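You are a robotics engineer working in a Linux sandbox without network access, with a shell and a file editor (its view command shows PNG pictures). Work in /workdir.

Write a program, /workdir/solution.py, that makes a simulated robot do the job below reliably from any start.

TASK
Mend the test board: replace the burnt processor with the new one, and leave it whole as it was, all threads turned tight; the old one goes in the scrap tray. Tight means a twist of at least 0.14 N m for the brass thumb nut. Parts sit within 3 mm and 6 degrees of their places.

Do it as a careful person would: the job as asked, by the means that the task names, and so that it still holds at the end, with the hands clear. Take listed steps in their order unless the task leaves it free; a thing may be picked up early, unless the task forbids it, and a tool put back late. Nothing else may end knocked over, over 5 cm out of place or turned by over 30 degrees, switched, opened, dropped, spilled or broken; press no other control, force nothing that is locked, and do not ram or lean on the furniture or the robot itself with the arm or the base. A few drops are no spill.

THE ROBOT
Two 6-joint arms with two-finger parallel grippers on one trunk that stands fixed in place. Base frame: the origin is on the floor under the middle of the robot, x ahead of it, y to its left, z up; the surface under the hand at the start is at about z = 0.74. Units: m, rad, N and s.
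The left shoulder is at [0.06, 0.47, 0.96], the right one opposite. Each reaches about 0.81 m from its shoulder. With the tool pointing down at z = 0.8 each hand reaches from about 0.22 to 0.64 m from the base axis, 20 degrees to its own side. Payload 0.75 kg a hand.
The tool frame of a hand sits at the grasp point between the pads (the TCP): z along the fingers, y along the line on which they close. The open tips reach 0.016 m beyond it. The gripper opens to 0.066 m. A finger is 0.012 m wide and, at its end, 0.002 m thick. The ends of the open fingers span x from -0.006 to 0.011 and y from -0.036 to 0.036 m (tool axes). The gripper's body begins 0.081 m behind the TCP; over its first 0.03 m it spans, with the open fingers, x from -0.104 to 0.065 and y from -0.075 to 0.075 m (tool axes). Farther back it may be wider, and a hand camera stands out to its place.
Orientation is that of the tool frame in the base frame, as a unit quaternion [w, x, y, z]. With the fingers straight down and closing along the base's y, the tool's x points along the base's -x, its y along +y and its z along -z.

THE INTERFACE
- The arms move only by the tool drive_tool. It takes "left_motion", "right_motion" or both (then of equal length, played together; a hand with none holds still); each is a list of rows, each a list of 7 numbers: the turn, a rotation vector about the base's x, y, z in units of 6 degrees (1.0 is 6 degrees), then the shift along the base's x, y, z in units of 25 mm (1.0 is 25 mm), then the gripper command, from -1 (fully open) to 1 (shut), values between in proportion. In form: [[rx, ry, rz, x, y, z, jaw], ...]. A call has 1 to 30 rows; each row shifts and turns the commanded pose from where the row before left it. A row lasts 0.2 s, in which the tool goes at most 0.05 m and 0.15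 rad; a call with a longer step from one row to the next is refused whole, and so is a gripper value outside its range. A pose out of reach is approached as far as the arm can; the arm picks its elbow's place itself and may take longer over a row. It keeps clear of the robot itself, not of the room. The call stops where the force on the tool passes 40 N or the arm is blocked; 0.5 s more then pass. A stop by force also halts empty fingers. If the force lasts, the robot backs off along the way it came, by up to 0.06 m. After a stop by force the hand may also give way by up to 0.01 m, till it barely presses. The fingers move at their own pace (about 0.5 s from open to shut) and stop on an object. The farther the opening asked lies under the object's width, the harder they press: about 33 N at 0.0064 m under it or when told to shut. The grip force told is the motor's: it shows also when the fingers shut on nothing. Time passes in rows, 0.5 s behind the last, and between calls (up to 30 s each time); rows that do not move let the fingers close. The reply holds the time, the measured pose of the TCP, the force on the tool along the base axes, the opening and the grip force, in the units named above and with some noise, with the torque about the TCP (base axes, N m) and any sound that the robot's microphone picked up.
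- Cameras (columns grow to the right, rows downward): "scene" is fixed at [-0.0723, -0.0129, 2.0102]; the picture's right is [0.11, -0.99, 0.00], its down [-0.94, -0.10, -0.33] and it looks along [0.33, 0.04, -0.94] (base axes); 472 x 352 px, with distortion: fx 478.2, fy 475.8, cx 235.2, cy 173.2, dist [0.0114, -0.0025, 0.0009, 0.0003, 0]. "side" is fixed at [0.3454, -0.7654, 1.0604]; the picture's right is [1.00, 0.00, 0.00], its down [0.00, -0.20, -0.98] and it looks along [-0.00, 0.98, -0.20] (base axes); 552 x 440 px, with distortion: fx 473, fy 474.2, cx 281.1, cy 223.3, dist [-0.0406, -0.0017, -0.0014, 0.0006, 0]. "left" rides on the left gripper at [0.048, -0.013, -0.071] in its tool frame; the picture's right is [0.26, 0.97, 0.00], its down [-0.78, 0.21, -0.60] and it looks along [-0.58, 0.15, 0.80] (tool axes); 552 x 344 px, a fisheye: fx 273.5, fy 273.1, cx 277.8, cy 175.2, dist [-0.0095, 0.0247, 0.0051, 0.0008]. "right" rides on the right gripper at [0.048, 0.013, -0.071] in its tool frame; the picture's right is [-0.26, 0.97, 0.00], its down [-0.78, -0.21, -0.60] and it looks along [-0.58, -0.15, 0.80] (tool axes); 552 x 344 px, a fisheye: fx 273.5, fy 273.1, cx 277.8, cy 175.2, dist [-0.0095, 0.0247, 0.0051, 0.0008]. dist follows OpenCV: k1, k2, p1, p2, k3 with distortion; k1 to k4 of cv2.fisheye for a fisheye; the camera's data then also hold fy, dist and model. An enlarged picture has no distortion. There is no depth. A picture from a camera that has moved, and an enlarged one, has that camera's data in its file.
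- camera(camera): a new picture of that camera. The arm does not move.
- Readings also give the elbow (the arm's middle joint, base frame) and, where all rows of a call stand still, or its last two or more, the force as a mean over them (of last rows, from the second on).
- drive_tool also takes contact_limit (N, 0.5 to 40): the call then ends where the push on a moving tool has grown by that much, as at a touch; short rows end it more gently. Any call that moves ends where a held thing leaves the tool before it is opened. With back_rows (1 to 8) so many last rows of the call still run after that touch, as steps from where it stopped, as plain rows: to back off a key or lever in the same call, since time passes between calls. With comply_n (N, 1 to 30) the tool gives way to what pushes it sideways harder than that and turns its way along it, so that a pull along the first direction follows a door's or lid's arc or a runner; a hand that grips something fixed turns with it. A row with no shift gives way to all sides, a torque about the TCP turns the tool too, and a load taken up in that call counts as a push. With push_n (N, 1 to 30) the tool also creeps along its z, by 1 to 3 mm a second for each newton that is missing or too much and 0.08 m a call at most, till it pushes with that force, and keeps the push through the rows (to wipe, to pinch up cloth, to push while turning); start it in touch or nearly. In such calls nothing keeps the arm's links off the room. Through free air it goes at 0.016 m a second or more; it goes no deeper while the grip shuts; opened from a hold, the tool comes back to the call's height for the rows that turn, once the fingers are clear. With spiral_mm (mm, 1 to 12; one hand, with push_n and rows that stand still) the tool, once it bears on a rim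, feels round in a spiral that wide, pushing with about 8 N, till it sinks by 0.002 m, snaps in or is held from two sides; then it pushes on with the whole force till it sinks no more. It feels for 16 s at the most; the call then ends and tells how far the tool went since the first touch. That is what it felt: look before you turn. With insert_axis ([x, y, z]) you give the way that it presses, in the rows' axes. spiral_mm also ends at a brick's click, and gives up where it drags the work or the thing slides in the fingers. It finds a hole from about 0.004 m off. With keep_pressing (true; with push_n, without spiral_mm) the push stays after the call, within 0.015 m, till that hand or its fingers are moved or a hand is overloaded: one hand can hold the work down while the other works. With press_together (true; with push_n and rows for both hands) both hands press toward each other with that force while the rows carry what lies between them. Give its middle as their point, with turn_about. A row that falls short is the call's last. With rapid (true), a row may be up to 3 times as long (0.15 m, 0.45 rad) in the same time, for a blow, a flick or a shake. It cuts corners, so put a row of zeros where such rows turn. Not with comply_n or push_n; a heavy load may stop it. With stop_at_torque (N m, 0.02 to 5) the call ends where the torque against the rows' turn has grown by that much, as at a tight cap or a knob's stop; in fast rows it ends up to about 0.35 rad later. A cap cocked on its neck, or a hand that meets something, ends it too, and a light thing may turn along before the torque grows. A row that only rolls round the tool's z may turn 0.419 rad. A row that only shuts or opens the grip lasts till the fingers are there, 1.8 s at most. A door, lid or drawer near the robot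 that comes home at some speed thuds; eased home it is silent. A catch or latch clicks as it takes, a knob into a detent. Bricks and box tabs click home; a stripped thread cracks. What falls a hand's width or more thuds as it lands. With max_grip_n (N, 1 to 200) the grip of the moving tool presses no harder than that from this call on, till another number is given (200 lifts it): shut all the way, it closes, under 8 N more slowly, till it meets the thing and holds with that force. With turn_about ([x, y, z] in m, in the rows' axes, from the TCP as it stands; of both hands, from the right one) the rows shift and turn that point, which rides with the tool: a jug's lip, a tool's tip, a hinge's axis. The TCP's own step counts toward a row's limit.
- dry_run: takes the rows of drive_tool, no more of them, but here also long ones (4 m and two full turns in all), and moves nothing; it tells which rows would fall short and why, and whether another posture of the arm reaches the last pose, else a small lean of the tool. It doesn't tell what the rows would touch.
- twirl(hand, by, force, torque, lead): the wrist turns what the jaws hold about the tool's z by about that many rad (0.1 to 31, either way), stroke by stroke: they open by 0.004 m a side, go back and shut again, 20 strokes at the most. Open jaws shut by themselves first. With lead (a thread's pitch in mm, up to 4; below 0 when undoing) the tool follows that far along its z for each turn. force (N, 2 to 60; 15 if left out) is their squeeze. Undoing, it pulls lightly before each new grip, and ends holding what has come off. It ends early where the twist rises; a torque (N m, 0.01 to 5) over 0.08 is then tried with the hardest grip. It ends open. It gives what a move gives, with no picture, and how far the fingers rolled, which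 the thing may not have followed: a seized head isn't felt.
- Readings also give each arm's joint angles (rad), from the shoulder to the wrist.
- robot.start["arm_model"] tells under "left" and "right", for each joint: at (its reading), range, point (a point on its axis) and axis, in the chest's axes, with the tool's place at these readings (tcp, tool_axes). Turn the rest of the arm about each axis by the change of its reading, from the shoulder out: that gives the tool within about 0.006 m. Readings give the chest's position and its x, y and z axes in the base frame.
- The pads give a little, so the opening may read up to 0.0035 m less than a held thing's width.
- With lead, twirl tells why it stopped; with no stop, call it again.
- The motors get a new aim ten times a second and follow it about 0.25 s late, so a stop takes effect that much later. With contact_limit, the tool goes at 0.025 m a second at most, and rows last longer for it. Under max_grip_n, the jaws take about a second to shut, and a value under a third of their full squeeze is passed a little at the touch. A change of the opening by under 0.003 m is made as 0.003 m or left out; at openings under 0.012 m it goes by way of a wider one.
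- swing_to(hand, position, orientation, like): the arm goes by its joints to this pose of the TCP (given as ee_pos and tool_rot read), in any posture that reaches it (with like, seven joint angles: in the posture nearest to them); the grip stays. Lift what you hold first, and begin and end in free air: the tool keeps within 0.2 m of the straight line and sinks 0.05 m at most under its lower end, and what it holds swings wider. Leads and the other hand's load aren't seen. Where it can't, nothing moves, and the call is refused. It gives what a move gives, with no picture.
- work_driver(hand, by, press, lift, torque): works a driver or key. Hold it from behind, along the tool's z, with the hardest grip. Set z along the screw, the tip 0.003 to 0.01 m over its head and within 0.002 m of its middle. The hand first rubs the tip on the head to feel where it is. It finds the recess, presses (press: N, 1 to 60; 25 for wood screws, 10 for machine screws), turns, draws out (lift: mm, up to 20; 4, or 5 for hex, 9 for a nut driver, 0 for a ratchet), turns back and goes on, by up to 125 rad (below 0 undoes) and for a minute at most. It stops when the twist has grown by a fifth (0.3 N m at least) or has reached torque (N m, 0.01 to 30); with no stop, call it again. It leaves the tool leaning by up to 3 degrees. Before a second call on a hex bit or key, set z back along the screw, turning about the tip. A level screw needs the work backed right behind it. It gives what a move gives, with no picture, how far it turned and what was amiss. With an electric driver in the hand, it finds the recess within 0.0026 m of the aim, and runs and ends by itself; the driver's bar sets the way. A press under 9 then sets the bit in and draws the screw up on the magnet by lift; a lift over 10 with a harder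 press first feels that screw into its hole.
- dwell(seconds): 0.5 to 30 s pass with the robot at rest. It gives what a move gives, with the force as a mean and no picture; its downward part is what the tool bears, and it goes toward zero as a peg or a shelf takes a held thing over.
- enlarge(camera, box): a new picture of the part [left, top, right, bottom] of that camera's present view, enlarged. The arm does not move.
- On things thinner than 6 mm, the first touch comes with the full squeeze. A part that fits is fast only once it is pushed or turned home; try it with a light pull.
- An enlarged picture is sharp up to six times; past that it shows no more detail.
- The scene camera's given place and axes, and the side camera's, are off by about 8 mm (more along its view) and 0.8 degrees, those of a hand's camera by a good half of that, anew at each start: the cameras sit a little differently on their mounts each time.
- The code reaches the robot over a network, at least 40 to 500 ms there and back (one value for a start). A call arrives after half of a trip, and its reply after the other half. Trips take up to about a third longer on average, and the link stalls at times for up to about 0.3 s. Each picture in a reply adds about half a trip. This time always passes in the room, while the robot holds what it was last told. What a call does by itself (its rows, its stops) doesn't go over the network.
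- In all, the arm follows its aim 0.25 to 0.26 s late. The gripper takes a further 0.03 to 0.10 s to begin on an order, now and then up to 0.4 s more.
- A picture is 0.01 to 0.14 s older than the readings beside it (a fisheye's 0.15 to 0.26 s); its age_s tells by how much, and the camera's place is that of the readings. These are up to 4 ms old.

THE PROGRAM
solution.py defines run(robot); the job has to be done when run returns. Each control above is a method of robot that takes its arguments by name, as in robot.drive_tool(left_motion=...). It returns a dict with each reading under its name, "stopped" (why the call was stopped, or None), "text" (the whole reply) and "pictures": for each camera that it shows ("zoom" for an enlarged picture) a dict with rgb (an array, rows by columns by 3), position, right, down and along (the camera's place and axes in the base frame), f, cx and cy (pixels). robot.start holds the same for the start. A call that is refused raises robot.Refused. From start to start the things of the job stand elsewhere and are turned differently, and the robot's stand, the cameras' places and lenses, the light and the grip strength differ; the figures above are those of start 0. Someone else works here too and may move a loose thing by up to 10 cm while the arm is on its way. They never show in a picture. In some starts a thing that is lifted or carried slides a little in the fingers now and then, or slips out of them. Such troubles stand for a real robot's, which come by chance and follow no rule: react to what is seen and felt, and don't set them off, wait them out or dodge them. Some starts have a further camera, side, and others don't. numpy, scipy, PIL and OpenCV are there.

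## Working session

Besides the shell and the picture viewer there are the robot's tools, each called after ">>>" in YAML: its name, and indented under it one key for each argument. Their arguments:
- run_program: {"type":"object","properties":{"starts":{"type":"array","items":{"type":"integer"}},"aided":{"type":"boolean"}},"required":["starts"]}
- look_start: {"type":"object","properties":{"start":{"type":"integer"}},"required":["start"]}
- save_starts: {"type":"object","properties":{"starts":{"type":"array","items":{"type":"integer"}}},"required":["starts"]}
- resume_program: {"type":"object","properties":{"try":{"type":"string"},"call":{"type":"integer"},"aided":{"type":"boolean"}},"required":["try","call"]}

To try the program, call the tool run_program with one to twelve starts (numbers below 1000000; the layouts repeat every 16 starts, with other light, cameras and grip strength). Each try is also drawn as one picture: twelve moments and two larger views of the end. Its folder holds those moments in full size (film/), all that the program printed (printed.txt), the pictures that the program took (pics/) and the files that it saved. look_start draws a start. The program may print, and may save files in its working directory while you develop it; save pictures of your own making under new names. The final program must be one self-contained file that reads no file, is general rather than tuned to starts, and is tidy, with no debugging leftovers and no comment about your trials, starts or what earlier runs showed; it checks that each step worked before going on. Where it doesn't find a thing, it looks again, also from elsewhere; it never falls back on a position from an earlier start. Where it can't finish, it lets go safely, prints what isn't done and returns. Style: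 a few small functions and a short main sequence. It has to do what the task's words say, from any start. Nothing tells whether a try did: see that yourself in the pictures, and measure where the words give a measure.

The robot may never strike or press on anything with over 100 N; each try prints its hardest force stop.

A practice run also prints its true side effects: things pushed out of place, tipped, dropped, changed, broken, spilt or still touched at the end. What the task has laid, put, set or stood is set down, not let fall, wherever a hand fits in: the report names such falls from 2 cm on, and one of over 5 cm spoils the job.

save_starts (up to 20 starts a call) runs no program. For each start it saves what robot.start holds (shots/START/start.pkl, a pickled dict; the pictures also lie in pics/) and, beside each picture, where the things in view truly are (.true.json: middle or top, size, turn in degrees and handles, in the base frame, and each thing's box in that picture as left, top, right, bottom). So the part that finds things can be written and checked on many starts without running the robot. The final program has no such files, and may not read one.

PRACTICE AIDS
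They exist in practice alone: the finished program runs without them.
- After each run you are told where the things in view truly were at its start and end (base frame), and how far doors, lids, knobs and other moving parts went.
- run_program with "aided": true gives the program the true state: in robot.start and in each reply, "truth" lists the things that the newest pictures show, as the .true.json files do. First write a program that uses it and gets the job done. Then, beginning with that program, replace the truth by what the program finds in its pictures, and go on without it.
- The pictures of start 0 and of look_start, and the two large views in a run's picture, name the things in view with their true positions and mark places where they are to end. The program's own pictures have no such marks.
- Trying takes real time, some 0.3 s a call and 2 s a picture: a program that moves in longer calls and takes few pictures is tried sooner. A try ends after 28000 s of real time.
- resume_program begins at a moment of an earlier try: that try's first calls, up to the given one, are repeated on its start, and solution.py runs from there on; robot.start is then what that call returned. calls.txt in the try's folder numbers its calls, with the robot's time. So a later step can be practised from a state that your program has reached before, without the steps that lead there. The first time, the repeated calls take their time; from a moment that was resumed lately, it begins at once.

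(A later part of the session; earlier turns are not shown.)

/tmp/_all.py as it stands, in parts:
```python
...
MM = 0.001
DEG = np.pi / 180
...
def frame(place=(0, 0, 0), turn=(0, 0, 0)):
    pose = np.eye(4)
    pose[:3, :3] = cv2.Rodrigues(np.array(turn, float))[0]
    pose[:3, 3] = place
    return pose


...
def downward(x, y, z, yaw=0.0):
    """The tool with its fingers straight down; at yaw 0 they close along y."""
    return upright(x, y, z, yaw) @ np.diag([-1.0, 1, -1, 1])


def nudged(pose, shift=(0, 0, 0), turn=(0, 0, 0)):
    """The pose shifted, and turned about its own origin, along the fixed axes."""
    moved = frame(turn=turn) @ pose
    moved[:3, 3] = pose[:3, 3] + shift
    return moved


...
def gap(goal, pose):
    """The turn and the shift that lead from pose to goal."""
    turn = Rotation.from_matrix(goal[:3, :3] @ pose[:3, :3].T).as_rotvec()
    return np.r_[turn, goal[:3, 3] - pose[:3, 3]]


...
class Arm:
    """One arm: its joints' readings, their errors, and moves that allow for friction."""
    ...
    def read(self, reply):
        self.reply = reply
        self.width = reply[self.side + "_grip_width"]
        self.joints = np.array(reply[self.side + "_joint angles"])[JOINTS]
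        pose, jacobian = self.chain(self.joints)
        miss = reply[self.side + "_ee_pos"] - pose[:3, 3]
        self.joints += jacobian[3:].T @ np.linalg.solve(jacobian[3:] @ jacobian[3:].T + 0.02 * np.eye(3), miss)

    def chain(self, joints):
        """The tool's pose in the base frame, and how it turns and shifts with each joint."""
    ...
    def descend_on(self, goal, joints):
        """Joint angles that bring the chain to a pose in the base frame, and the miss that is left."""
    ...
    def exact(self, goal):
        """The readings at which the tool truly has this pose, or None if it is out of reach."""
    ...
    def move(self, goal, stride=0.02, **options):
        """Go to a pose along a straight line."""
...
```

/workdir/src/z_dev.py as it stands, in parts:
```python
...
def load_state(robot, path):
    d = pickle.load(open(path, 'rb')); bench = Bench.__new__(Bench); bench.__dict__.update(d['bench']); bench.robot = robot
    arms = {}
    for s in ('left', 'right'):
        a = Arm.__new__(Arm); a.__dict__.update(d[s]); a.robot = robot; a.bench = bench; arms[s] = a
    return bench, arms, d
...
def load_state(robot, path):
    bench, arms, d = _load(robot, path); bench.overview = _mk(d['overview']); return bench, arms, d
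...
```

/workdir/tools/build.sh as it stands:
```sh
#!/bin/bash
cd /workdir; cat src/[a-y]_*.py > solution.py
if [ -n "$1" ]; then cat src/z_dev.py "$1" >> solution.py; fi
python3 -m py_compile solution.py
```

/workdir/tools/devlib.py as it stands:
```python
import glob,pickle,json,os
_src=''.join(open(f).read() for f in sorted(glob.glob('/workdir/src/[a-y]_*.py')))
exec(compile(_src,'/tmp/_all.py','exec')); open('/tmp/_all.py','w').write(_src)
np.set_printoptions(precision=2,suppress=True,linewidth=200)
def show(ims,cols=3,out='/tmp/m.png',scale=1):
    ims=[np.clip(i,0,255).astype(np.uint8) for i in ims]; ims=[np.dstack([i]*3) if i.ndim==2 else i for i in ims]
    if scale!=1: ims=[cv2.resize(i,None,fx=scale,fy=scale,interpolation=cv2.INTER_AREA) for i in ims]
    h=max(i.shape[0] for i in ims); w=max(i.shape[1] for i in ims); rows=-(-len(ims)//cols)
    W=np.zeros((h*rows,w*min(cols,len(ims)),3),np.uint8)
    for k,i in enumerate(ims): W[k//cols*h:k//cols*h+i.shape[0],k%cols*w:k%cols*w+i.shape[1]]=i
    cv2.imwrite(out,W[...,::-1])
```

View /workdir/start0/pics/000_scene.png

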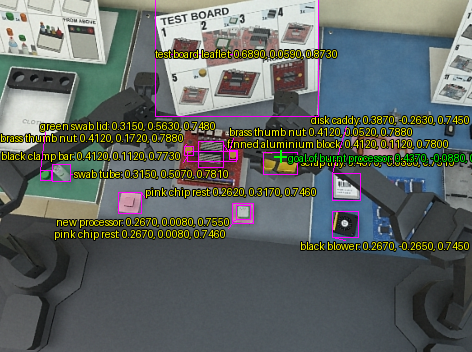

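```bash
cd /workdir && cat runs/008_start0/calls.txt | cut -c1-200 | tail -25; cat runs/008_start0/printed.txt | cut -c1-600 | tail -40; ls runs/008_start0/pics
```

```text
21 21.5 s drive_tool
22 22.6 s drive_tool
23 22.8 s camera
24 24.1 s drive_tool
25 25.0 s drive_tool
26 26.1 s drive_tool
27 26.2 s camera
28 27.5 s drive_tool
29 28.4 s drive_tool
30 29.3 s drive_tool
31 30.2 s drive_tool
32 31.1 s drive_tool
33 31.9 s drive_tool
34 32.1 s camera
35 32.7 s enlarge
36 33.0 s enlarge
37 71.0 s twirl
38 71.1 s camera
39 71.7 s enlarge
40 119.4 s twirl
41 119.6 s camera
42 120.1 s enlarge
43 144.7 s twirl
44 144.9 s camera
45 145.4 s enlarge
True
  25 t25 trimmed: at [ 0.04 59.84 84.51] lean [-0.19  0.21] yaw 0.1 F [-2.0, 1.4, -4.9] w 33.8 g 0.1 off [ 0.04 -0.16 -0.49]
  26 t26 moved: at [-0.14 59.81 65.7 ] lean [-0.05  0.08] yaw 0.1 F [0.6, -2.0, 3.7] w 33.8 g 0.1 off [-0.14 -0.19  1.7 ]
True
  27 t26 seen: at [ 0.06 60.05 65.66] lean [0.  0.1] yaw 0.1 F [0.6, -2.0, 3.7] w 33.8 g 0.1 off [0.06 0.05 1.66]
False
  33 t32 trimmed: at [ 1.19 59.76 64.5 ] lean [ 0.05 -0.1 ] yaw 0.3 F [7.0, -4.8, -4.7] w 33.8 g 0.1 off [ 1.19 -0.24  0.5 ]
  34 t32 seen: at [ 1.19 60.13 64.22] lean [ 0.02 -0.05] yaw 0.3 F [7.0, -4.8, -4.7] w 33.8 g 0.1 off [1.19 0.13 0.22]
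saved s1 at call 36
   [37 twirl] stopped=the arm has no room for the strokes fingers rolled=-2.356 strokes=5
  38 t71 twirled: at [-2.53 62.1  62.9 ] lean [-0.57  0.04] yaw 137.8 F [3.4, -3.6, 0.4] w 20.9 g 12.2 off [-2.53  2.1  -1.1 ]
[([0.412, 0.172, 0.789], 43.0, 0), ([0.412, 0.052, 0.788], -90.0, 0)]
time: 71.0
left_ee_pos: [0.412, 0.1785, 0.8036]
left_tool_rot: [0.0, 0.922, -0.386, -0.024]
left_force: [3.4, -3.6, 0.4]
left_torque: [0.22, 0.22, -0.1]
left_grip_width: 0.0209
left_grasp_force: 12.2
left_joint angles: [0.686, 0.602, 0.0, 1.573, 0.014, 1.012, 3.026]
left_elbow: [0.2291, 0.3311, 1.173]
right_ee_pos: [0.3007, -0.5214, 1.0249]
right_tool_rot: [-0.003, 0.002, 1.0, 0.01]
right_force: [-0.6, 0.1, -0.1]
right_torque: [0.0, -0.01, 0.01]
right_grip_width: 0.0661
right_grasp_force: 0.1
right_joint angles: [-0.225, -0.358, 0.0, 2.053, 0.019, 1.459, -0.225]
right_elbow: [0.012, -0.4589, 1.2618]
chest position: [0.0, 0.0002, 0.96]
chest axes: [[1.0, 0.0, 0.0], [0.0, 1.0, 0.0], [0.0, 0.0, 1.0]]
fingers rolled: -2.356
strokes: 5
stopped: the arm has no room for the strokes
   [40 twirl] stopped=the arm has no room for the strokes fingers rolled=-2.81 strokes=4
  41 t119 twirled: at [ 1.69 58.07 63.29] lean [ 0.16 -0.59] yaw 137.9 F [1.2, 0.5, -0.9] w 20.5 g 16.2 off [ 1.69 -1.93 -0.71]
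[([0.412, 0.172, 0.789], -160.0, 0), ([0.412, 0.052, 0.788], -90.0, 0)]
   [43 twirl] stopped=the arm has no room for the strokes fingers rolled=-0.052 strokes=3
  44 t145 twirled: at [ 0.83 58.55 63.93] lean [-0.12 -0.44] yaw 128.3 F [0.4, -1.1, -0.2] w 20.5 g 16.4 off [ 0.83 -1.45 -0.07]
[([0.412, 0.172, 0.789], -159.0, 0), ([0.412, 0.052, 0.788], -90.0, 0)]
000_left.json
000_left.png
000_right.json
000_right.png
000_scene.json
000_scene.png
000_side.json
000_side.png
004_scene.json
004_scene.png
005_zoom.json
005_zoom.png
006_zoom.json
006_zoom.png
007_zoom.json
007_zoom.png
008_zoom.json
008_zoom.png
009_zoom.json
009_zoom.png
013_zoom.json
013_zoom.png
015_zoom.json
015_zoom.png
018_left.json
018_left.png
021_left.json
021_left.png
027_left.json
027_left.png
031_left.json
031_left.png
039_left.json
039_left.png
040_zoom.json
040_zoom.png
042_zoom.json
042_zoom.png
045_left.json
045_left.png
046_zoom.json
046_zoom.png
049_left.json
049_left.png
050_zoom.json
050_zoom.png
053_left.json
053_left.png
054_zoom.json
054_zoom.png
```

```bash
cd /workdir && cat > exp/e3.py <<'EOF'
def experiment(robot):
    bench, arms, d = load_state(robot, '/workdir/runs/008_start0/s1.pkl'); a = arms['left']; a.read(robot.start)
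    g = downward(0, 0.06, 0.84)
    a.move(g)
    def show(tag):
        r = a.reply
        print(tag, 't %.1f' % r['time'], 'dq', (a.joints - q0)[:5] * 1000, 'q6 %.3f' % a.joints[5], 'dp', (np.array(r['left_ee_pos']) - p0) / MM, 'F', r['left_force'], r['left_torque'])
    q0 = a.joints.copy(); p0 = np.array(a.reply['left_ee_pos'])
    def axis():
        q = a.reply['left_tool_rot']; return Rotation.from_quat([*q[1:], q[0]]).as_matrix()[:, 2]
    z = axis(); print('axis', z * 1000, 'model', a.chain(a.joints)[0][:3, 2] * 1000, 'cmd', a.chain(a.joints + a.lag)[0][:3, 2] * 1000)
    zc = a.chain(a.joints + a.lag)[0][:3, 2]
    for sign, n in ((1, 8), (-1, 13), (1, 5)):
        for k in range(n):
            a.read(robot.drive_tool(left_motion=[[*(zc * sign * 0.1 / (6 * DEG)).tolist(), 0, 0, 0, 0]] * 4)); show('roll')
EOF
tools/build.sh exp/e3.py; python3 - <<'EOF'
import pickle,numpy as np
np.set_printoptions(precision=3,suppress=True,linewidth=200)
L=pickle.load(open('/workdir/runs/009_start0/log.pkl','rb'))
for n,name,kw,r in L[:24]:
    if name=='drive_tool':
        m=np.array(kw['left_motion']); print(n,len(m),m[0],m[-1],'t',r['time'],r['left_joint angles'],r['stopped'])
EOF
```

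```text
1 1 [0.   0.   0.   0.   0.   0.   0.03] [0.   0.   0.   0.   0.   0.   0.03] t 34.5 [0.693, 0.606, 0.0, 1.559, -0.002, 1.021, 0.634] None
2 25 [-0.032  0.026 -1.313  0.    -0.    -0.     0.03 ] [-0.032  0.026 -1.311 -0.     0.     0.     0.03 ] t 40.1 [0.695, 0.616, 0.0, 1.506, -0.007, 1.093, -2.787] None
4 1 [-0.293 -0.148  0.002 -0.058  0.071 -0.384  0.03 ] [-0.293 -0.148  0.002 -0.058  0.071 -0.384  0.03 ] t 41.6 [0.695, 0.616, 0.0, 1.55, 0.002, 1.021, -2.803] None
5 1 [-0.059 -0.012  0.107  0.037  0.022  0.058  0.03 ] [-0.059 -0.012  0.107  0.037  0.022  0.058  0.03 ] t 42.5 [0.691, 0.616, 0.0, 1.552, 0.007, 1.016, -2.803] None
6 1 [ 0.031  0.033  0.027 -0.03   0.045  0.071  0.03 ] [ 0.031  0.033  0.027 -0.03   0.045  0.071  0.03 ] t 43.4 [0.688, 0.616, 0.0, 1.552, 0.01, 1.019, -2.803] None
7 1 [-0.049 -0.107 -0.028  0.042 -0.078  0.075  0.03 ] [-0.049 -0.107 -0.028  0.042 -0.078  0.075  0.03 ] t 44.3 [0.688, 0.616, 0.0, 1.557, 0.01, 1.014, -2.803] None
8 1 [-0.033 -0.083 -0.014  0.109 -0.103  0.201  0.03 ] [-0.033 -0.083 -0.014  0.109 -0.103  0.201  0.03 ] t 45.1 [0.688, 0.614, 0.0, 1.555, 0.005, 1.018, -2.798] None
9 1 [-0.056 -0.016 -0.037  0.001 -0.077  0.077  0.03 ] [-0.056 -0.016 -0.037  0.001 -0.077  0.077  0.03 ] t 46.0 [0.693, 0.611, 0.0, 1.552, 0.005, 1.021, -2.798] None
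10 1 [0. 0. 0. 0. 0. 0. 1.] [0. 0. 0. 0. 0. 0. 1.] t 47.1 [0.689, 0.611, 0.0, 1.552, 0.005, 1.025, -2.798] None
11 30 [ 0.034 -0.018  1.378  0.    -0.    -0.     1.   ] [ 0.033 -0.017  1.336 -0.001  0.     0.     1.   ] t 53.8 [0.682, 0.637, 0.0, 1.497, 0.031, 1.105, 1.372] None
12 10 [ 0.033 -0.017  1.336 -0.001 -0.     0.     1.   ] [ 0.033 -0.017  1.336 -0.    -0.001 -0.     1.   ] t 56.4 [0.681, 0.614, 0.0, 1.539, 0.03, 1.04, 2.779] None
14 1 [-0.041 -0.048 -0.002  0.104 -0.086  0.29   1.   ] [-0.041 -0.048 -0.002  0.104 -0.086  0.29   1.   ] t 57.9 [0.682, 0.614, 0.0, 1.538, 0.03, 1.045, 2.782] None
15 1 [ 0.001  0.004 -0.043 -0.1    0.027 -0.148  1.   ] [ 0.001  0.004 -0.043 -0.1    0.027 -0.148  1.   ] t 58.8 [0.682, 0.613, 0.0, 1.541, 0.028, 1.038, 2.784] None
16 1 [0.   0.   0.   0.   0.   0.   0.03] [0.   0.   0.   0.   0.   0.   0.03] t 59.9 [0.686, 0.613, 0.0, 1.538, 0.028, 1.038, 2.784] None
17 16 [-0.159  0.024 -3.329  0.     0.001 -0.     0.03 ] [-0.159  0.024 -3.329 -0.001  0.001  0.     0.03 ] t 63.8 [0.712, 0.606, 0.0, 1.517, 0.0, 1.059, -2.768] None
19 1 [0. 0. 0. 0. 0. 0. 1.] [0. 0. 0. 0. 0. 0. 1.] t 65.4 [0.698, 0.604, 0.0, 1.518, -0.005, 1.052, -2.772] None
20 30 [ 0.037 -0.035  1.329  0.    -0.    -0.     1.   ] [ 0.037 -0.035  1.329 -0.001  0.     0.     1.   ] t 72.1 [0.691, 0.623, 0.0, 1.471, 0.026, 1.121, 1.381] None
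21 10 [ 0.037 -0.035  1.329 -0.001 -0.     0.     1.   ] [ 0.037 -0.035  1.329 -0.    -0.001 -0.     1.   ] t 74.8 [0.691, 0.609, 0.0, 1.51, 0.019, 1.058, 2.782] None
23 1 [-0.086 -0.103 -0.002  0.135 -0.114  0.397  1.   ] [-0.086 -0.103 -0.002  0.135 -0.114  0.397  1.   ] t 76.2 [0.693, 0.607, 0.0, 1.508, 0.021, 1.068, 2.779] None
24 1 [ 0.13   0.122  0.015 -0.159  0.092 -0.564  1.   ] [ 0.13   0.122  0.015 -0.159  0.092 -0.564  1.   ] t 77.1 [0.693, 0.607, 0.0, 1.51, 0.019, 1.058, 2.786] None
```

>>> resume_program:
  try: "008_start0"
  call: 36
  aided: true

```text
start 0: the program ran to its end; ended at 73 s after 27 calls; force stops 0; side effects: none; picture: runs/010_start0/film.png
truly, at the start (base frame, m): new processor middle [0.267, 0.008, 0.755], turned -86.0 degrees; finned aluminium block middle [0.412, 0.112, 0.78], turned -90.0 degrees; black clamp bar middle [0.412, 0.112, 0.773], turned -90.0 degrees; brass thumb nut middle [0.412, 0.172, 0.788], turned -90.0 degrees; brass thumb nut middle [0.412, 0.052, 0.788], turned -90.0 degrees; rig scrap top [0.437, -0.088, 0.744], turned -90.0 degrees; pink chip rest middle [0.262, 0.317, 0.746], turned -90.0 degrees; pink chip rest middle [0.267, 0.008, 0.746], turned -86.0 degrees; scrap tray middle [0.437, -0.088, 0.751], turned -90.0 degrees; swab tube middle [0.315, 0.507, 0.781], turned -90.0 degrees; black blower middle [0.267, -0.265, 0.745], turned -98.0 degrees; disk caddy middle [0.387, -0.263, 0.745], turned -87.0 degrees; test board leaflet middle [0.689, 0.059, 0.873], turned -72.0 degrees; green swab lid middle [0.315, 0.563, 0.748], turned -90.0 degrees; yellow dusting brush middle [0.315, 0.62, 0.785], turned -90.0 degrees
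truly, at the end (base frame, m): new processor middle [0.267, 0.008, 0.755], turned -86.0 degrees; finned aluminium block middle [0.412, 0.112, 0.78], turned -90.0 degrees; black clamp bar middle [0.412, 0.112, 0.773], turned -90.0 degrees; brass thumb nut middle [0.412, 0.172, 0.788], turned -90.0 degrees; brass thumb nut middle [0.412, 0.052, 0.788], turned -90.0 degrees; rig scrap top [0.437, -0.088, 0.744], turned -90.0 degrees; pink chip rest middle [0.262, 0.317, 0.746], turned -90.0 degrees; pink chip rest middle [0.267, 0.008, 0.746], turned -86.0 degrees; scrap tray middle [0.437, -0.088, 0.751], turned -90.0 degrees; test board leaflet middle [0.689, 0.059, 0.873], turned -72.0 degrees; blue main board middle [0.327, -0.41, 0.748], turned -88.0 degrees; swab tube middle [0.315, 0.507, 0.781], turned -90.0 degrees; pink cooler rest middle [0.497, -0.36, 0.748], turned -90.0 degrees; black blower middle [0.267, -0.265, 0.745], turned -98.0 degrees; copper heat pipe middle [0.497, -0.358, 0.753], turned -90.0 degrees; disk caddy middle [0.387, -0.263, 0.745], turned -87.0 degrees
.05  22.86  79.23] q6 -1.782 dp [ 2.2 -1.9 12.6] F [-8.4, 6.6, 0.0] [-0.25, -0.18, 0.08]
roll t 44.9 dq [ -4.7   10.26 -63.39  11.53  87.61] q6 -2.173 dp [ 2.1 -2.  12.4] F [-9.2, 8.2, 0.3] [-0.25, -0.15, 0.07]
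roll t 46.3 dq [ -0.3   12.41 -69.6   -0.12  95.12] q6 -2.567 dp [ 2.4 -2.  13.1] F [-7.5, 7.3, 0.8] [-0.28, -0.2, 0.03]
roll t 47.9 dq [ -0.97  12.51 -69.88   8.61  87.87] q6 -2.183 dp [ 2.8 -4.  13. ] F [3.6, -3.5, 2.0] [0.24, 0.2, -0.03]
roll t 49.5 dq [ -4.9   12.56 -66.28  18.44  82.3 ] q6 -1.791 dp [ 2.7 -4.  12. ] F [1.4, -1.8, 1.3] [0.18, 0.16, -0.01]
roll t 51.0 dq [-10.21  12.85 -55.76  30.31  67.82] q6 -1.403 dp [ 2.5 -3.4  9. ] F [6.7, -5.1, 1.0] [0.25, 0.17, -0.03]
roll t 52.4 dq [-10.69  12.18 -41.09  32.12  49.6 ] q6 -1.000 dp [ 1.5 -2.6  5.4] F [9.6, -8.1, -2.2] [0.18, 0.24, -0.03]
roll t 53.9 dq [-11.95  10.02 -30.09  32.42  32.93] q6 -0.600 dp [ 1.8 -2.1  3.4] F [9.0, -7.6, -2.8] [0.06, 0.0, -0.07]
roll t 55.4 dq [-10.18   2.09 -18.39  26.33  17.68] q6 -0.192 dp [ 2.  -1.8  3.9] F [6.0, -3.5, -3.8] [-0.17, -0.08, 0.05]
roll t 56.8 dq [ -6.67  -1.09 -12.79  16.13   8.77] q6 0.218 dp [ 2.3 -1.7  3.8] F [7.8, -6.4, -4.0] [0.07, 0.04, -0.03]
roll t 58.4 dq [-0.94 -5.22 -2.8   1.64 -1.48] q6 0.628 dp [ 1.6 -1.1  3.1] F [8.0, -7.6, -3.9] [0.11, 0.09, -0.02]
roll t 59.8 dq [ 3.1  -5.69 -3.09 -9.96  4.11] q6 1.033 dp [ 0.9 -0.3  3.4] F [0.4, -0.5, -4.7] [-0.15, -0.16, -0.02]
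roll t 61.3 dq [  6.93  -5.92 -11.12 -22.03  17.46] q6 1.447 dp [ 1.3 -0.1  5.7] F [-2.8, 2.3, -3.4] [-0.22, -0.15, 0.03]
roll t 62.8 dq [ 11.52  -6.62 -22.63 -31.19  32.12] q6 1.852 dp [ 1.8 -1.1  9.2] F [-6.0, 6.1, -1.9] [-0.28, -0.15, 0.04]
roll t 64.2 dq [ 11.94  -6.27 -32.16 -31.03  46.57] q6 2.250 dp [ 1.9 -1.5 11.6] F [-4.7, 3.7, 0.1] [0.11, 0.08, -0.06]
roll t 65.7 dq [ 12.23   0.13 -47.55 -27.92  64.54] q6 2.648 dp [ 2.1 -2.6 12.8] F [-9.0, 7.7, -0.7] [-0.14, -0.24, -0.05]
roll t 67.2 dq [ 12.34  -0.11 -43.81 -27.87  49.19] q6 2.257 dp [ 3.4 -3.8 11.8] F [5.2, -3.9, 2.0] [0.25, 0.25, -0.02]
roll t 68.8 dq [ 12.25  -0.   -26.84 -28.9   30.12] q6 1.861 dp [ 2.1 -2.4  7.2] F [2.6, -2.7, -2.0] [-0.17, -0.14, 0.02]
roll t 70.2 dq [ 12.9   -1.25 -18.23 -27.65  17.51] q6 1.456 dp [ 1.6 -2.7  5.4] F [8.5, -7.8, -2.2] [0.22, 0.17, 0.0]
roll t 71.7 dq [  8.03  -1.58 -12.14 -14.98   7.45] q6 1.049 dp [ 1.5 -2.6  3.9] F [5.9, -4.6, -3.1] [-0.18, -0.16, 0.0]
roll t 73.2 dq [ 2.31 -3.55 -8.41  0.51  4.24] q6 0.635 dp [ 1.1 -2.5  3.8] F [10.3, -8.3, -3.3] [0.13, 0.25, 0.03]
```

```bash
cd /workdir && head -c 900 runs/010_start0/printed.txt; cat > /tmp/t1.py <<'EOF'
exec(open('/workdir/tools/devlib.py').read())
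st=pickle.load(open('/workdir/shots/0/start.pkl','rb'))
class R: start=st
class B0: base=np.eye(4)
a=Arm(R,'left',B0)
def meas(r):
    q=r['left_tool_rot']; return frame(r['left_ee_pos'],Rotation.from_quat([*q[1:],q[0]]).as_rotvec())
cmd=meas(st); print(gap(cmd,a.chain(a.joints)[0])*1000)
L=pickle.load(open('/workdir/runs/008_start0/log.pkl','rb'))[:36]+pickle.load(open('/workdir/runs/010_start0/log.pkl','rb'))
for n,name,kw,r in L:
    if name=='drive_tool' and 'left_motion' in kw:
        for row in np.array(kw['left_motion']): cmd=nudged(cmd,row[3:6]*.025,row[:3]*6*DEG)
        a.read(r); qc=a.descend_on(cmd,a.joints)[0]
        print(n,len(kw['left_motion']),'q',a.joints,'qc-q',((qc-a.joints)*1000).round(0),'dpose',(gap(cmd,meas(r))*1000).round(1), r['stopped'])
EOF
python3 /tmp/t1.py
```

```text
axis [ -35.11   29.1  -998.96] model [ -33.95   31.31 -998.93] cmd [ -26.44   22.65 -999.39]
roll t 35.8 dq [-3.48 -0.98 -5.2  12.2   7.15] q6 0.225 dp [ 0.  -0.8  1.8] F [4.5, -2.8, -5.8] [-0.01, -0.03, -0.02]
roll t 37.4 dq [ -8.79  -1.13 -10.82  28.08  13.77] q6 -0.192 dp [ 0.3 -1.6  3.4] F [0.3, -0.5, -5.2] [-0.09, -0.21, -0.05]
roll t 38.9 dq [ -9.66  -1.62 -20.19  31.75  29.7 ] q6 -0.592 dp [ 0.2 -1.9  6.2] F [-4.0, 3.5, -2.9] [-0.15, -0.23, -0.05]
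roll t 40.3 dq [-10.27  -1.78 -32.4   35.3   46.62] q6 -0.995 dp [ 0.5 -2.8  9.6] F [-5.1, 4.5, -2.0] [-0.15, -0.12, 0.02]
roll t 41.9 dq [-10.87   0.47 -47.04  32.05  64.77] q6 -1.389 dp [ 1.8 -2.8 12.5] F [-9.4, 7.6, 0.2] [-0.16, -0.23, 0.06]
roll t 43.4 dq [ -9.34   6.09 -57.05  22.86  79.23] q6 -1.782 dp [ 2.2 -1.9 12.6] F [-8.4, 6.6, 0.0] [-0.25, -0.18, 0.08]
roll t 44.9 dq [ -4.7   10.26 -63.39  11.53  87.61] q6 -2.173 dp [ 2.1 -2.[-0.26 -1.29  1.51  0.02 -0.04 -0.04]
1 9 q [-0.21 -0.37  2.07  0.01  1.45 -0.21] qc-q [  6.  -9.   1. -11. -11.   5.] dpose [ 12.3 -15.6  -3.3   1.2   1.    1.7] None
9 9 q [ 0.61  0.16  2.01 -0.    0.99  0.61] qc-q [  9.  12. -10. -10.  -9.  14.] dpose [  1.4 -11.6  -1.7   2.6  -3.9  -2. ] None
10 1 q [ 0.61  0.16  2.   -0.01  0.99  0.61] qc-q [ 9. 10. -6. -6. -9.  7.] dpose [ 1.4 -7.6 -5.7  1.3 -3.8 -1.9] None
12 1 q [ 0.61  0.16  2.   -0.01  0.99  0.61] qc-q [ 5.  8. -5. -1. -9.  7.] dpose [-2.6 -5.6  0.3  1.8 -3.  -1.5] None
14 1 q [ 0.61  0.16  2.   -0.01  0.98  0.61] qc-q [ 6.  8. -5. -3. -5.  7.] dpose [-0.6 -1.6  0.3  0.7 -2.4 -1.7] None
15 8 q [ 0.8   0.46  1.44 -0.01  1.24  0.8 ] qc-q [  1.   9. -19.   7.  12.  -0.] dpose [-5.6  7.6 -0.2  0.8 -3.2  1.3] None
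17 4 q [0.69 0.53 1.53 0.   1.13 0.63] qc-q [-1.  7.  1.  5. -1. -4.] dpose [ 1.   9.1 -1.  -0.9  0.4 -3.7] None
19 1 q [0.69 0.53 1.52 0.01 1.13 0.63] qc-q [ -1. -11.  -7.  -4.   0.  -3.] dpose [ -8.9 -17.3  -3.9   3.5  -1.3   6.9] None
20 1 q [0.69 0.53 1.52 0.   1.13 0.63] qc-q [ -1. -11.  -7.  -4.   4.   1.] dpose [ -6.2 -13.1   1.5   2.9  -0.8   7. ] None
21 1 q [0.69 0.53 1.52 0.   1.13 0.63] qc-q [ -1. -11.  -7.  -4.   7.   2.] dpose [ -4.1 -12.5   2.    2.4  -0.4   7. ] None
22 2 q [0.69 0.56 1.56 0.   1.06 0.63] qc-q [-1. 13. -8. -4.  5.  3.] dpose [ 7.9  5.3  2.4  0.6  0.8 -3.9] None
24 1 q [0.69 0.57 1.56 0.   1.06 0.63] qc-q [ -1.  11. -19.   0.  10.   1.] dpose [ 1.7  1.7  3.   2.7 -1.7 -0.2] None
25 1 q [0.69 0.57 1.54 0.   1.07 0.63] qc-q [ -2. -11. -14.   1.   4.  -5.] dpose [-15.4 -15.7  -2.    4.8  -3.    8.9] None
26 2 q [0.69 0.6  1.56 0.   1.02 0.64] qc-q [-3. 11. -2.  1. -4. -8.] dpose [ 0.2  3.6 -4.3  0.7  0.7 -4.3] None
28 1 q [0.69 0.61 1.56 0.   1.01 0.63] qc-q [-4.  9. -3.  3. -1. -4.] dpose [ 0.5  5.7  0.2  0.6  1.  -3.6] None
29 1 q [0.69 0.61 1.57 0.01 1.01 0.63] qc-q [-4.  9. -5.  0.  5.  0.] dpose [ 6.   6.6  1.9  0.5  1.7 -2.8] None
30 1 q [0.69 0.61 1.57 0.   1.02 0.63] qc-q [ -3. -12. -18.  -1.   5.   4.] dpose [-14.9 -21.2   5.3   6.7  -3.6  10.1] None
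31 1 q [0.69 0.61 1.56 0.   1.01 0.63] qc-q [  1. -14. -15.  -2.  -2.   8.] dpose [-18.4 -25.1   5.5   6.2  -5.3  10.4] None
32 1 q [0.69 0.61 1.56 0.   1.02 0.64] qc-q [  3. -14. -14.  -3.   7.   3.] dpose [-10.6 -17.   -2.1   4.   -4.4  10.1] None
33 1 q [0.69 0.61 1.56 0.   1.02 0.63] qc-q [  4. -13. -14.  -4.  12.   0.] dpose [ -7.6 -14.1  -7.7   2.9  -4.1   9.6] None
1 2 q [ 0.7   0.55  1.53 -0.    1.11  0.63] qc-q [  1. -21. -13.   1.   7.  -2.] dpose [-15.6 -21.5  -2.3   3.9  -3.9  13. ] None
2 4 q [0.69 0.55 1.53 0.01 1.12 0.23] qc-q [  2. -19.  -9.  -5.   1.   1.] dpose [-13.5 -25.8  -3.9   3.9  -3.1  11.2] None
3 4 q [ 0.69  0.55  1.52  0.03  1.12 -0.19] qc-q [  5. -17.  -6. -15.  -1.  14.] dpose [ -5.6 -27.4   0.5   3.6  -2.3   9.6] None
4 4 q [ 0.69  0.55  1.51  0.03  1.14 -0.59] qc-q [  4. -14.  -2. -15. -10.  10.] dpose [ -5.2 -27.5  -1.5   3.7  -2.    6.8] None
5 4 q [ 0.68  0.55  1.5   0.03  1.15 -1.  ] qc-q [  4. -10.   4. -17. -19.  12.] dpose [ -3.  -30.    0.1   3.4  -1.1   3.4] None
6 4 q [ 0.68  0.55  1.48  0.03  1.17 -1.39] qc-q [  5.  -9.  13. -15. -28.   7.] dpose [ -3.7 -26.7  -4.8   2.1  -1.1   0.5] None
7 4 q [ 0.69  0.56  1.47  0.02  1.19 -1.78] qc-q [  5. -11.  17. -10. -36.   3.] dpose [-11.8 -28.6  -5.9   1.7  -2.    0.4] None
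8 4 q [ 0.69  0.56  1.47  0.01  1.2  -2.17] qc-q [  2. -13.  20.  -4. -39.  -2.] dpose [-18.1 -27.2  -5.8   1.8  -1.9   0.6] None
9 4 q [ 0.69  0.56  1.46 -0.    1.2  -2.57] qc-q [  1. -15.  25.   2. -45.  -2.] dpose [-23.7 -25.9  -4.4   1.5  -1.9  -0.1] None
10 4 q [ 0.69  0.56  1.46  0.01  1.2  -2.18] qc-q [ -1. -15.  26.  -1. -39.   8.] dpose [-16.6 -21.2  10.4   1.1   0.1  -0. ] None
11 4 q [ 0.69  0.56  1.46  0.02  1.19 -1.79] qc-q [  1. -18.  26.  -5. -39.  12.] dpose [-14.  -27.5   8.7   1.2   0.1   1. ] None
12 4 q [ 0.68  0.56  1.48  0.03  1.18 -1.4 ] qc-q [  5. -21.  21. -14. -31.  21.] dpose [-10.2 -30.9  11.4   1.4  -0.5   4. ] None
13 4 q [ 0.68  0.56  1.49  0.03  1.16 -1.  ] qc-q [  5. -24.  13. -14. -22.  17.] dpose [-10.1 -33.9   5.8   2.4  -1.3   7.6] None
14 4 q [ 0.68  0.56  1.5   0.03  1.14 -0.6 ] qc-q [  7. -26.   8. -16. -14.  18.] dpose [ -7.1 -33.5   5.7   2.1  -1.8   9.6] None
15 4 q [ 0.68  0.55  1.51  0.02  1.13 -0.19] qc-q [  6. -21.   2. -13.  -5.  14.] dpose [ -5.7 -27.4  -1.3   1.9  -2.1   9.1] None
16 4 q [0.69 0.55 1.52 0.01 1.12 0.22] qc-q [  5. -19.  -1.  -9.  -1.   8.] dpose [ -6.3 -21.4  -2.    1.6  -2.2   9.2] None
17 4 q [ 0.69  0.54  1.53 -0.    1.11  0.63] qc-q [  2. -16. -10.  -1.   8.   4.] dpose [-11.4 -13.7  -0.3   2.3  -2.8   9.9] None
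18 4 q [ 0.7   0.54  1.53 -0.01  1.11  1.03] qc-q [  0. -14. -12.   4.   5.   4.] dpose [-17.1 -13.5   3.9   3.   -3.6   9.6] None
19 4 q [ 0.7   0.54  1.52 -0.02  1.13  1.45] qc-q [ -2. -11.  -8.  11.  -3.  -6.] dpose [-22.2  -9.6  -1.    2.6  -3.8   7.3] None
20 4 q [ 0.71  0.54  1.51 -0.03  1.14  1.85] qc-q [ -5.  -7.  -2.  17. -10.  -9.] dpose [-23.4  -5.1   1.1   2.1  -2.8   3.8] None
21 4 q [ 0.71  0.54  1.5  -0.03  1.15  2.25] qc-q [ -5.  -4.   1.  16. -16.  -6.] dpose [-23.9  -4.    8.6   2.   -2.4   1.4] None
22 4 q [ 0.71  0.55  1.48 -0.03  1.17  2.65] qc-q [ -6.  -7.  11.  15. -26.  -6.] dpose [-24.9  -8.4   7.7   1.8  -1.3   0.2] None
23 4 q [ 0.71  0.55  1.49 -0.03  1.16  2.26] qc-q [ -6. -10.  13.  13. -19. -13.] dpose [-21.2  -3.9  -2.7   0.5  -0.1   1.2] None
24 4 q [ 0.71  0.55  1.5  -0.03  1.14  1.86] qc-q [ -6. -14.   2.  15.  -8. -18.] dpose [-23.4  -5.   -6.1   1.8  -1.5   5.8] None
25 4 q [ 0.71  0.55  1.51 -0.03  1.13  1.46] qc-q [ -8. -16.  -1.  17.  -3. -15.] dpose [-25.6  -6.7   0.9   2.3  -1.2   7.6] None
26 4 q [ 0.7   0.55  1.52 -0.02  1.12  1.05] qc-q [ -5. -18.  -3.   9.   1. -12.] dpose [-19.8  -9.8  -2.3   2.4  -1.3   9.1] None
27 4 q [ 0.7   0.55  1.52 -0.    1.11  0.64] qc-q [ -1. -17.  -5.   0.   2.  -3.] dpose [-13.4 -13.6  -2.3   2.8  -1.4   9.2] None
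```

```bash
cd /workdir && cat > exp/e3.py <<'EOF'
def experiment(robot):
    bench, arms, d = load_state(robot, '/workdir/runs/008_start0/s1.pkl'); a = arms['left']; a.read(robot.start)
    a.move(downward(0, 0.06, 0.86))
    p = [0.40, 0.18, 0.88]
    r = robot.swing_to(hand='left', position=p, orientation=[0, 0, 1, 0]); a.read(r); print(r['text'][:420]); print(r['text'][-200:])
    cmd = downward(*p)
    def show(tag):
        r = a.reply; qc = a.descend_on(cmd, a.joints)[0]
        print(tag, 't %.1f' % r['time'], 'qc-q', ((qc - a.joints) * 1000).round(0), 'q6 %.3f' % a.joints[5], 'dp', (np.array(r['left_ee_pos']) - p) / MM)
    show('swung')
    for sign, n in ((-1, 4), (1, 7), (-1, 3)):
        for k in range(n):
            cmd = nudged(cmd, turn=(0, 0, sign * 0.8))
            a.read(robot.drive_tool(left_motion=[[0, 0, sign * 0.4 / (6 * DEG), 0, 0, 0, 0]] * 2)); show('roll')
    print(robot.dry_run(left_motion=[[0, 0, 0, 0, 0, 0, 0]])['text'])
EOF
tools/build.sh exp/e3.py
```

```text
(no output)
```

>>> resume_program:
  try: "008_start0"
  call: 36
  aided: true

```text
start 0: the program ran to its end; ended at 51 s after 17 calls; force stops 0; side effects: none; picture: runs/011_start0/film.png
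truly, at the start (base frame, m): new processor middle [0.267, 0.008, 0.755], turned -86.0 degrees; finned aluminium block middle [0.412, 0.112, 0.78], turned -90.0 degrees; black clamp bar middle [0.412, 0.112, 0.773], turned -90.0 degrees; brass thumb nut middle [0.412, 0.172, 0.788], turned -90.0 degrees; brass thumb nut middle [0.412, 0.052, 0.788], turned -90.0 degrees; rig scrap top [0.437, -0.088, 0.744], turned -90.0 degrees; pink chip rest middle [0.262, 0.317, 0.746], turned -90.0 degrees; pink chip rest middle [0.267, 0.008, 0.746], turned -86.0 degrees; scrap tray middle [0.437, -0.088, 0.751], turned -90.0 degrees; swab tube middle [0.315, 0.507, 0.781], turned -90.0 degrees; black blower middle [0.267, -0.265, 0.745], turned -98.0 degrees; disk caddy middle [0.387, -0.263, 0.745], turned -87.0 degrees; test board leaflet middle [0.689, 0.059, 0.873], turned -72.0 degrees; green swab lid middle [0.315, 0.563, 0.748], turned -90.0 degrees; yellow dusting brush middle [0.315, 0.62, 0.785], turned -90.0 degrees
truly, at the end (base frame, m): new processor middle [0.267, 0.008, 0.755], turned -86.0 degrees; finned aluminium block middle [0.412, 0.112, 0.78], turned -90.0 degrees; black clamp bar middle [0.412, 0.112, 0.773], turned -90.0 degrees; brass thumb nut middle [0.412, 0.172, 0.788], turned -90.0 degrees; brass thumb nut middle [0.412, 0.052, 0.788], turned -90.0 degrees; rig scrap top [0.437, -0.088, 0.744], turned -90.0 degrees; pink chip rest middle [0.262, 0.317, 0.746], turned -90.0 degrees; pink chip rest middle [0.267, 0.008, 0.746], turned -86.0 degrees; scrap tray middle [0.437, -0.088, 0.751], turned -90.0 degrees; blue main board middle [0.327, -0.41, 0.748], turned -88.0 degrees; test board leaflet middle [0.689, 0.059, 0.873], turned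 -72.0 degrees; swab tube middle [0.315, 0.507, 0.781], turned -90.0 degrees; pink cooler rest middle [0.497, -0.36, 0.748], turned -90.0 degrees; black blower middle [0.267, -0.265, 0.745], turned -98.0 degrees; copper heat pipe middle [0.497, -0.358, 0.753], turned -90.0 degrees; disk caddy middle [0.387, -0.263, 0.745], turned -87.0 degrees
time: 35.3
left_ee_pos: [0.3977, 0.1829, 0.8663]
left_tool_rot: [-0.015, 0.0, 1.0, 0.011]
left_force: [11.1, -8.2, -3.1]
left_torque: [0.17, 0.22, -0.03]
left_grip_width: 0.0338
left_grasp_force: 0.0
left_joint angles: [0.703, 0.452, 0.0, 1.599, 0.002, 1.131, 0.702]
left_elbow: [0.201, 0.3511, 1.2039]
right_ee_pos: [0.3003, -0.5209, 1.025]
right_tool_rot: [-0.004, 0.002, 1.0, 0.011]
right_force: [-1.1, 1.2, 0.4]
righ
joint angles: [-0.225, -0.36, 0.0, 2.054, 0.019, 1.459, -0.225]
right_elbow: [0.011, -0.4591, 1.262]
chest position: [0.0, 0.0002, 0.96]
chest axes: [[1.0, 0.0, 0.0], [0.0, 1.0, 0.0], [0.0, 0.0, 1.0]]
swung t 35.3 qc-q [  2. -32.   1.  -2.  -7.   3.] q6 0.702 dp [ -2.3   2.9 -13.7]
roll t 36.4 qc-q [  3. -30.  -1.  -2.  -2.  -7.] q6 -0.087 dp [ -2.2   2.9 -13.9]
roll t 37.5 qc-q [  2. -30.  -2.   1.  -1.  -7.] q6 -0.887 dp [ -2.    3.  -13.9]
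roll t 38.6 qc-q [  2. -30.  -2.   1.  -2.  -6.] q6 -1.688 dp [ -2.1   3.2 -13.8]
roll t 39.6 qc-q [ -0. -29.  -2.   3.  -2.  -7.] q6 -2.487 dp [ -2.5   2.8 -13.6]
roll t 40.7 qc-q [  0. -29.  -2.   1.  -2.   9.] q6 -1.703 dp [ -2.5   2.5 -13.4]
roll t 42.0 qc-q [ -0. -28.  -3.   1.   2.   5.] q6 -0.899 dp [ -2.3   2.1 -13.5]
roll t 43.0 qc-q [ -0. -27.  -4.   2.   2.   7.] q6 -0.101 dp [ -2.3   2.3 -13.4]
roll t 44.1 qc-q [  0. -27.  -5.   1.   2.   7.] q6 0.698 dp [ -2.6   2.5 -13.3]
roll t 45.2 qc-q [ -1. -27.  -5.   3.   1.   1.] q6 1.504 dp [ -2.6   2.6 -13.1]
roll t 46.3 qc-q [ -0. -26.  -6.   1.   2.   8.] q6 2.297 dp [ -3.    2.6 -13.4]
roll t 47.4 qc-q [  3. -26.  -6.  -3.  -2.  81.] q6 3.025 dp [ -3.2   3.6 -13.3]
roll t 48.5 qc-q [  4. -26.  -6.  -2.  -1.  40.] q6 2.265 dp [ -2.5   3.9 -13. ]
roll t 49.6 qc-q [  4. -25.  -6.  -1.  -4.  30.] q6 1.475 dp [ -2.8   4.5 -13. ]
roll t 50.6 qc-q [  3. -25.  -6.   2.  -6.  28.] q6 0.677 dp [ -2.8   4.7 -12.6]
   [17 dry_run] stopped=None every row is in reach=
every row is in reach
```

```bash
cd /workdir && head -c 1400 runs/011_start0/printed.txt
```

```text
time: 35.3
left_ee_pos: [0.3977, 0.1829, 0.8663]
left_tool_rot: [-0.015, 0.0, 1.0, 0.011]
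left_force: [11.1, -8.2, -3.1]
left_torque: [0.17, 0.22, -0.03]
left_grip_width: 0.0338
left_grasp_force: 0.0
left_joint angles: [0.703, 0.452, 0.0, 1.599, 0.002, 1.131, 0.702]
left_elbow: [0.201, 0.3511, 1.2039]
right_ee_pos: [0.3003, -0.5209, 1.025]
right_tool_rot: [-0.004, 0.002, 1.0, 0.011]
right_force: [-1.1, 1.2, 0.4]
righ
joint angles: [-0.225, -0.36, 0.0, 2.054, 0.019, 1.459, -0.225]
right_elbow: [0.011, -0.4591, 1.262]
chest position: [0.0, 0.0002, 0.96]
chest axes: [[1.0, 0.0, 0.0], [0.0, 1.0, 0.0], [0.0, 0.0, 1.0]]
swung t 35.3 qc-q [  2. -32.   1.  -2.  -7.   3.] q6 0.702 dp [ -2.3   2.9 -13.7]
roll t 36.4 qc-q [  3. -30.  -1.  -2.  -2.  -7.] q6 -0.087 dp [ -2.2   2.9 -13.9]
roll t 37.5 qc-q [  2. -30.  -2.   1.  -1.  -7.] q6 -0.887 dp [ -2.    3.  -13.9]
roll t 38.6 qc-q [  2. -30.  -2.   1.  -2.  -6.] q6 -1.688 dp [ -2.1   3.2 -13.8]
roll t 39.6 qc-q [ -0. -29.  -2.   3.  -2.  -7.] q6 -2.487 dp [ -2.5   2.8 -13.6]
roll t 40.7 qc-q [  0. -29.  -2.   1.  -2.   9.] q6 -1.703 dp [ -2.5   2.5 -13.4]
roll t 42.0 qc-q [ -0. -28.  -3.   1.   2.   5.] q6 -0.899 dp [ -2.3   2.1 -13.5]
roll t 43.0 qc-q [ -0. -27.  -4.   2.   2.   7.] q6 -0.101 dp [ -2.3   2.3 -13.4]
roll t 44.1 qc-q [  0. -27.  -5.   1.   2.   7.] q6 0.698 dp [ -2.6   2.5 -13.3]
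roll t 45.2 qc-q [ -1. -27.  -5.   3.   1
```

```bash
cd /workdir
cat > exp/e4.py <<'EOF'
def experiment(robot):
    class B0: base = np.eye(4)
    arms = {s: Arm(robot, s, B0) for s in ('left', 'right')}
    out = []
    for (x, y) in ((0.38, 0.26), (0.55, 0.2)):
        q0 = {}
        for s, a in arms.items():
            sg = 1 if s == 'left' else -1
            p = [x, y * sg, 0.9]
            robot.swing_to(hand=s, position=p, orientation=[0, 0, 1, 0]); q0[s] = a.exact(downward(*p))
        prev = 0
        for o in [0.04, 0.05] + list(np.arange(0.046, -0.02, -0.004)) + list(np.arange(-0.014, 0.045, 0.004)) + [0, 0, 0, 0, 0.05, 0.05, 0.05]:
            rows = {}
            for s, a in arms.items():
                st = gap(a.chain(q0[s] + o)[0], a.chain(q0[s] + prev)[0])
                rows[s + '_motion'] = [[*(st[:3] / (6 * DEG)).tolist(), *(st[3:] / 0.025).tolist(), 0]]
            prev = o
            r = robot.drive_tool(**rows)
            for s, a in arms.items():
                a.read(r); out.append((x, s, o, r['time'], q0[s] + o - a.joints))
    pickle.dump(out, open('fr.pkl', 'wb'))
EOF
tools/build.sh exp/e4.py
```

```text
(no output)
```

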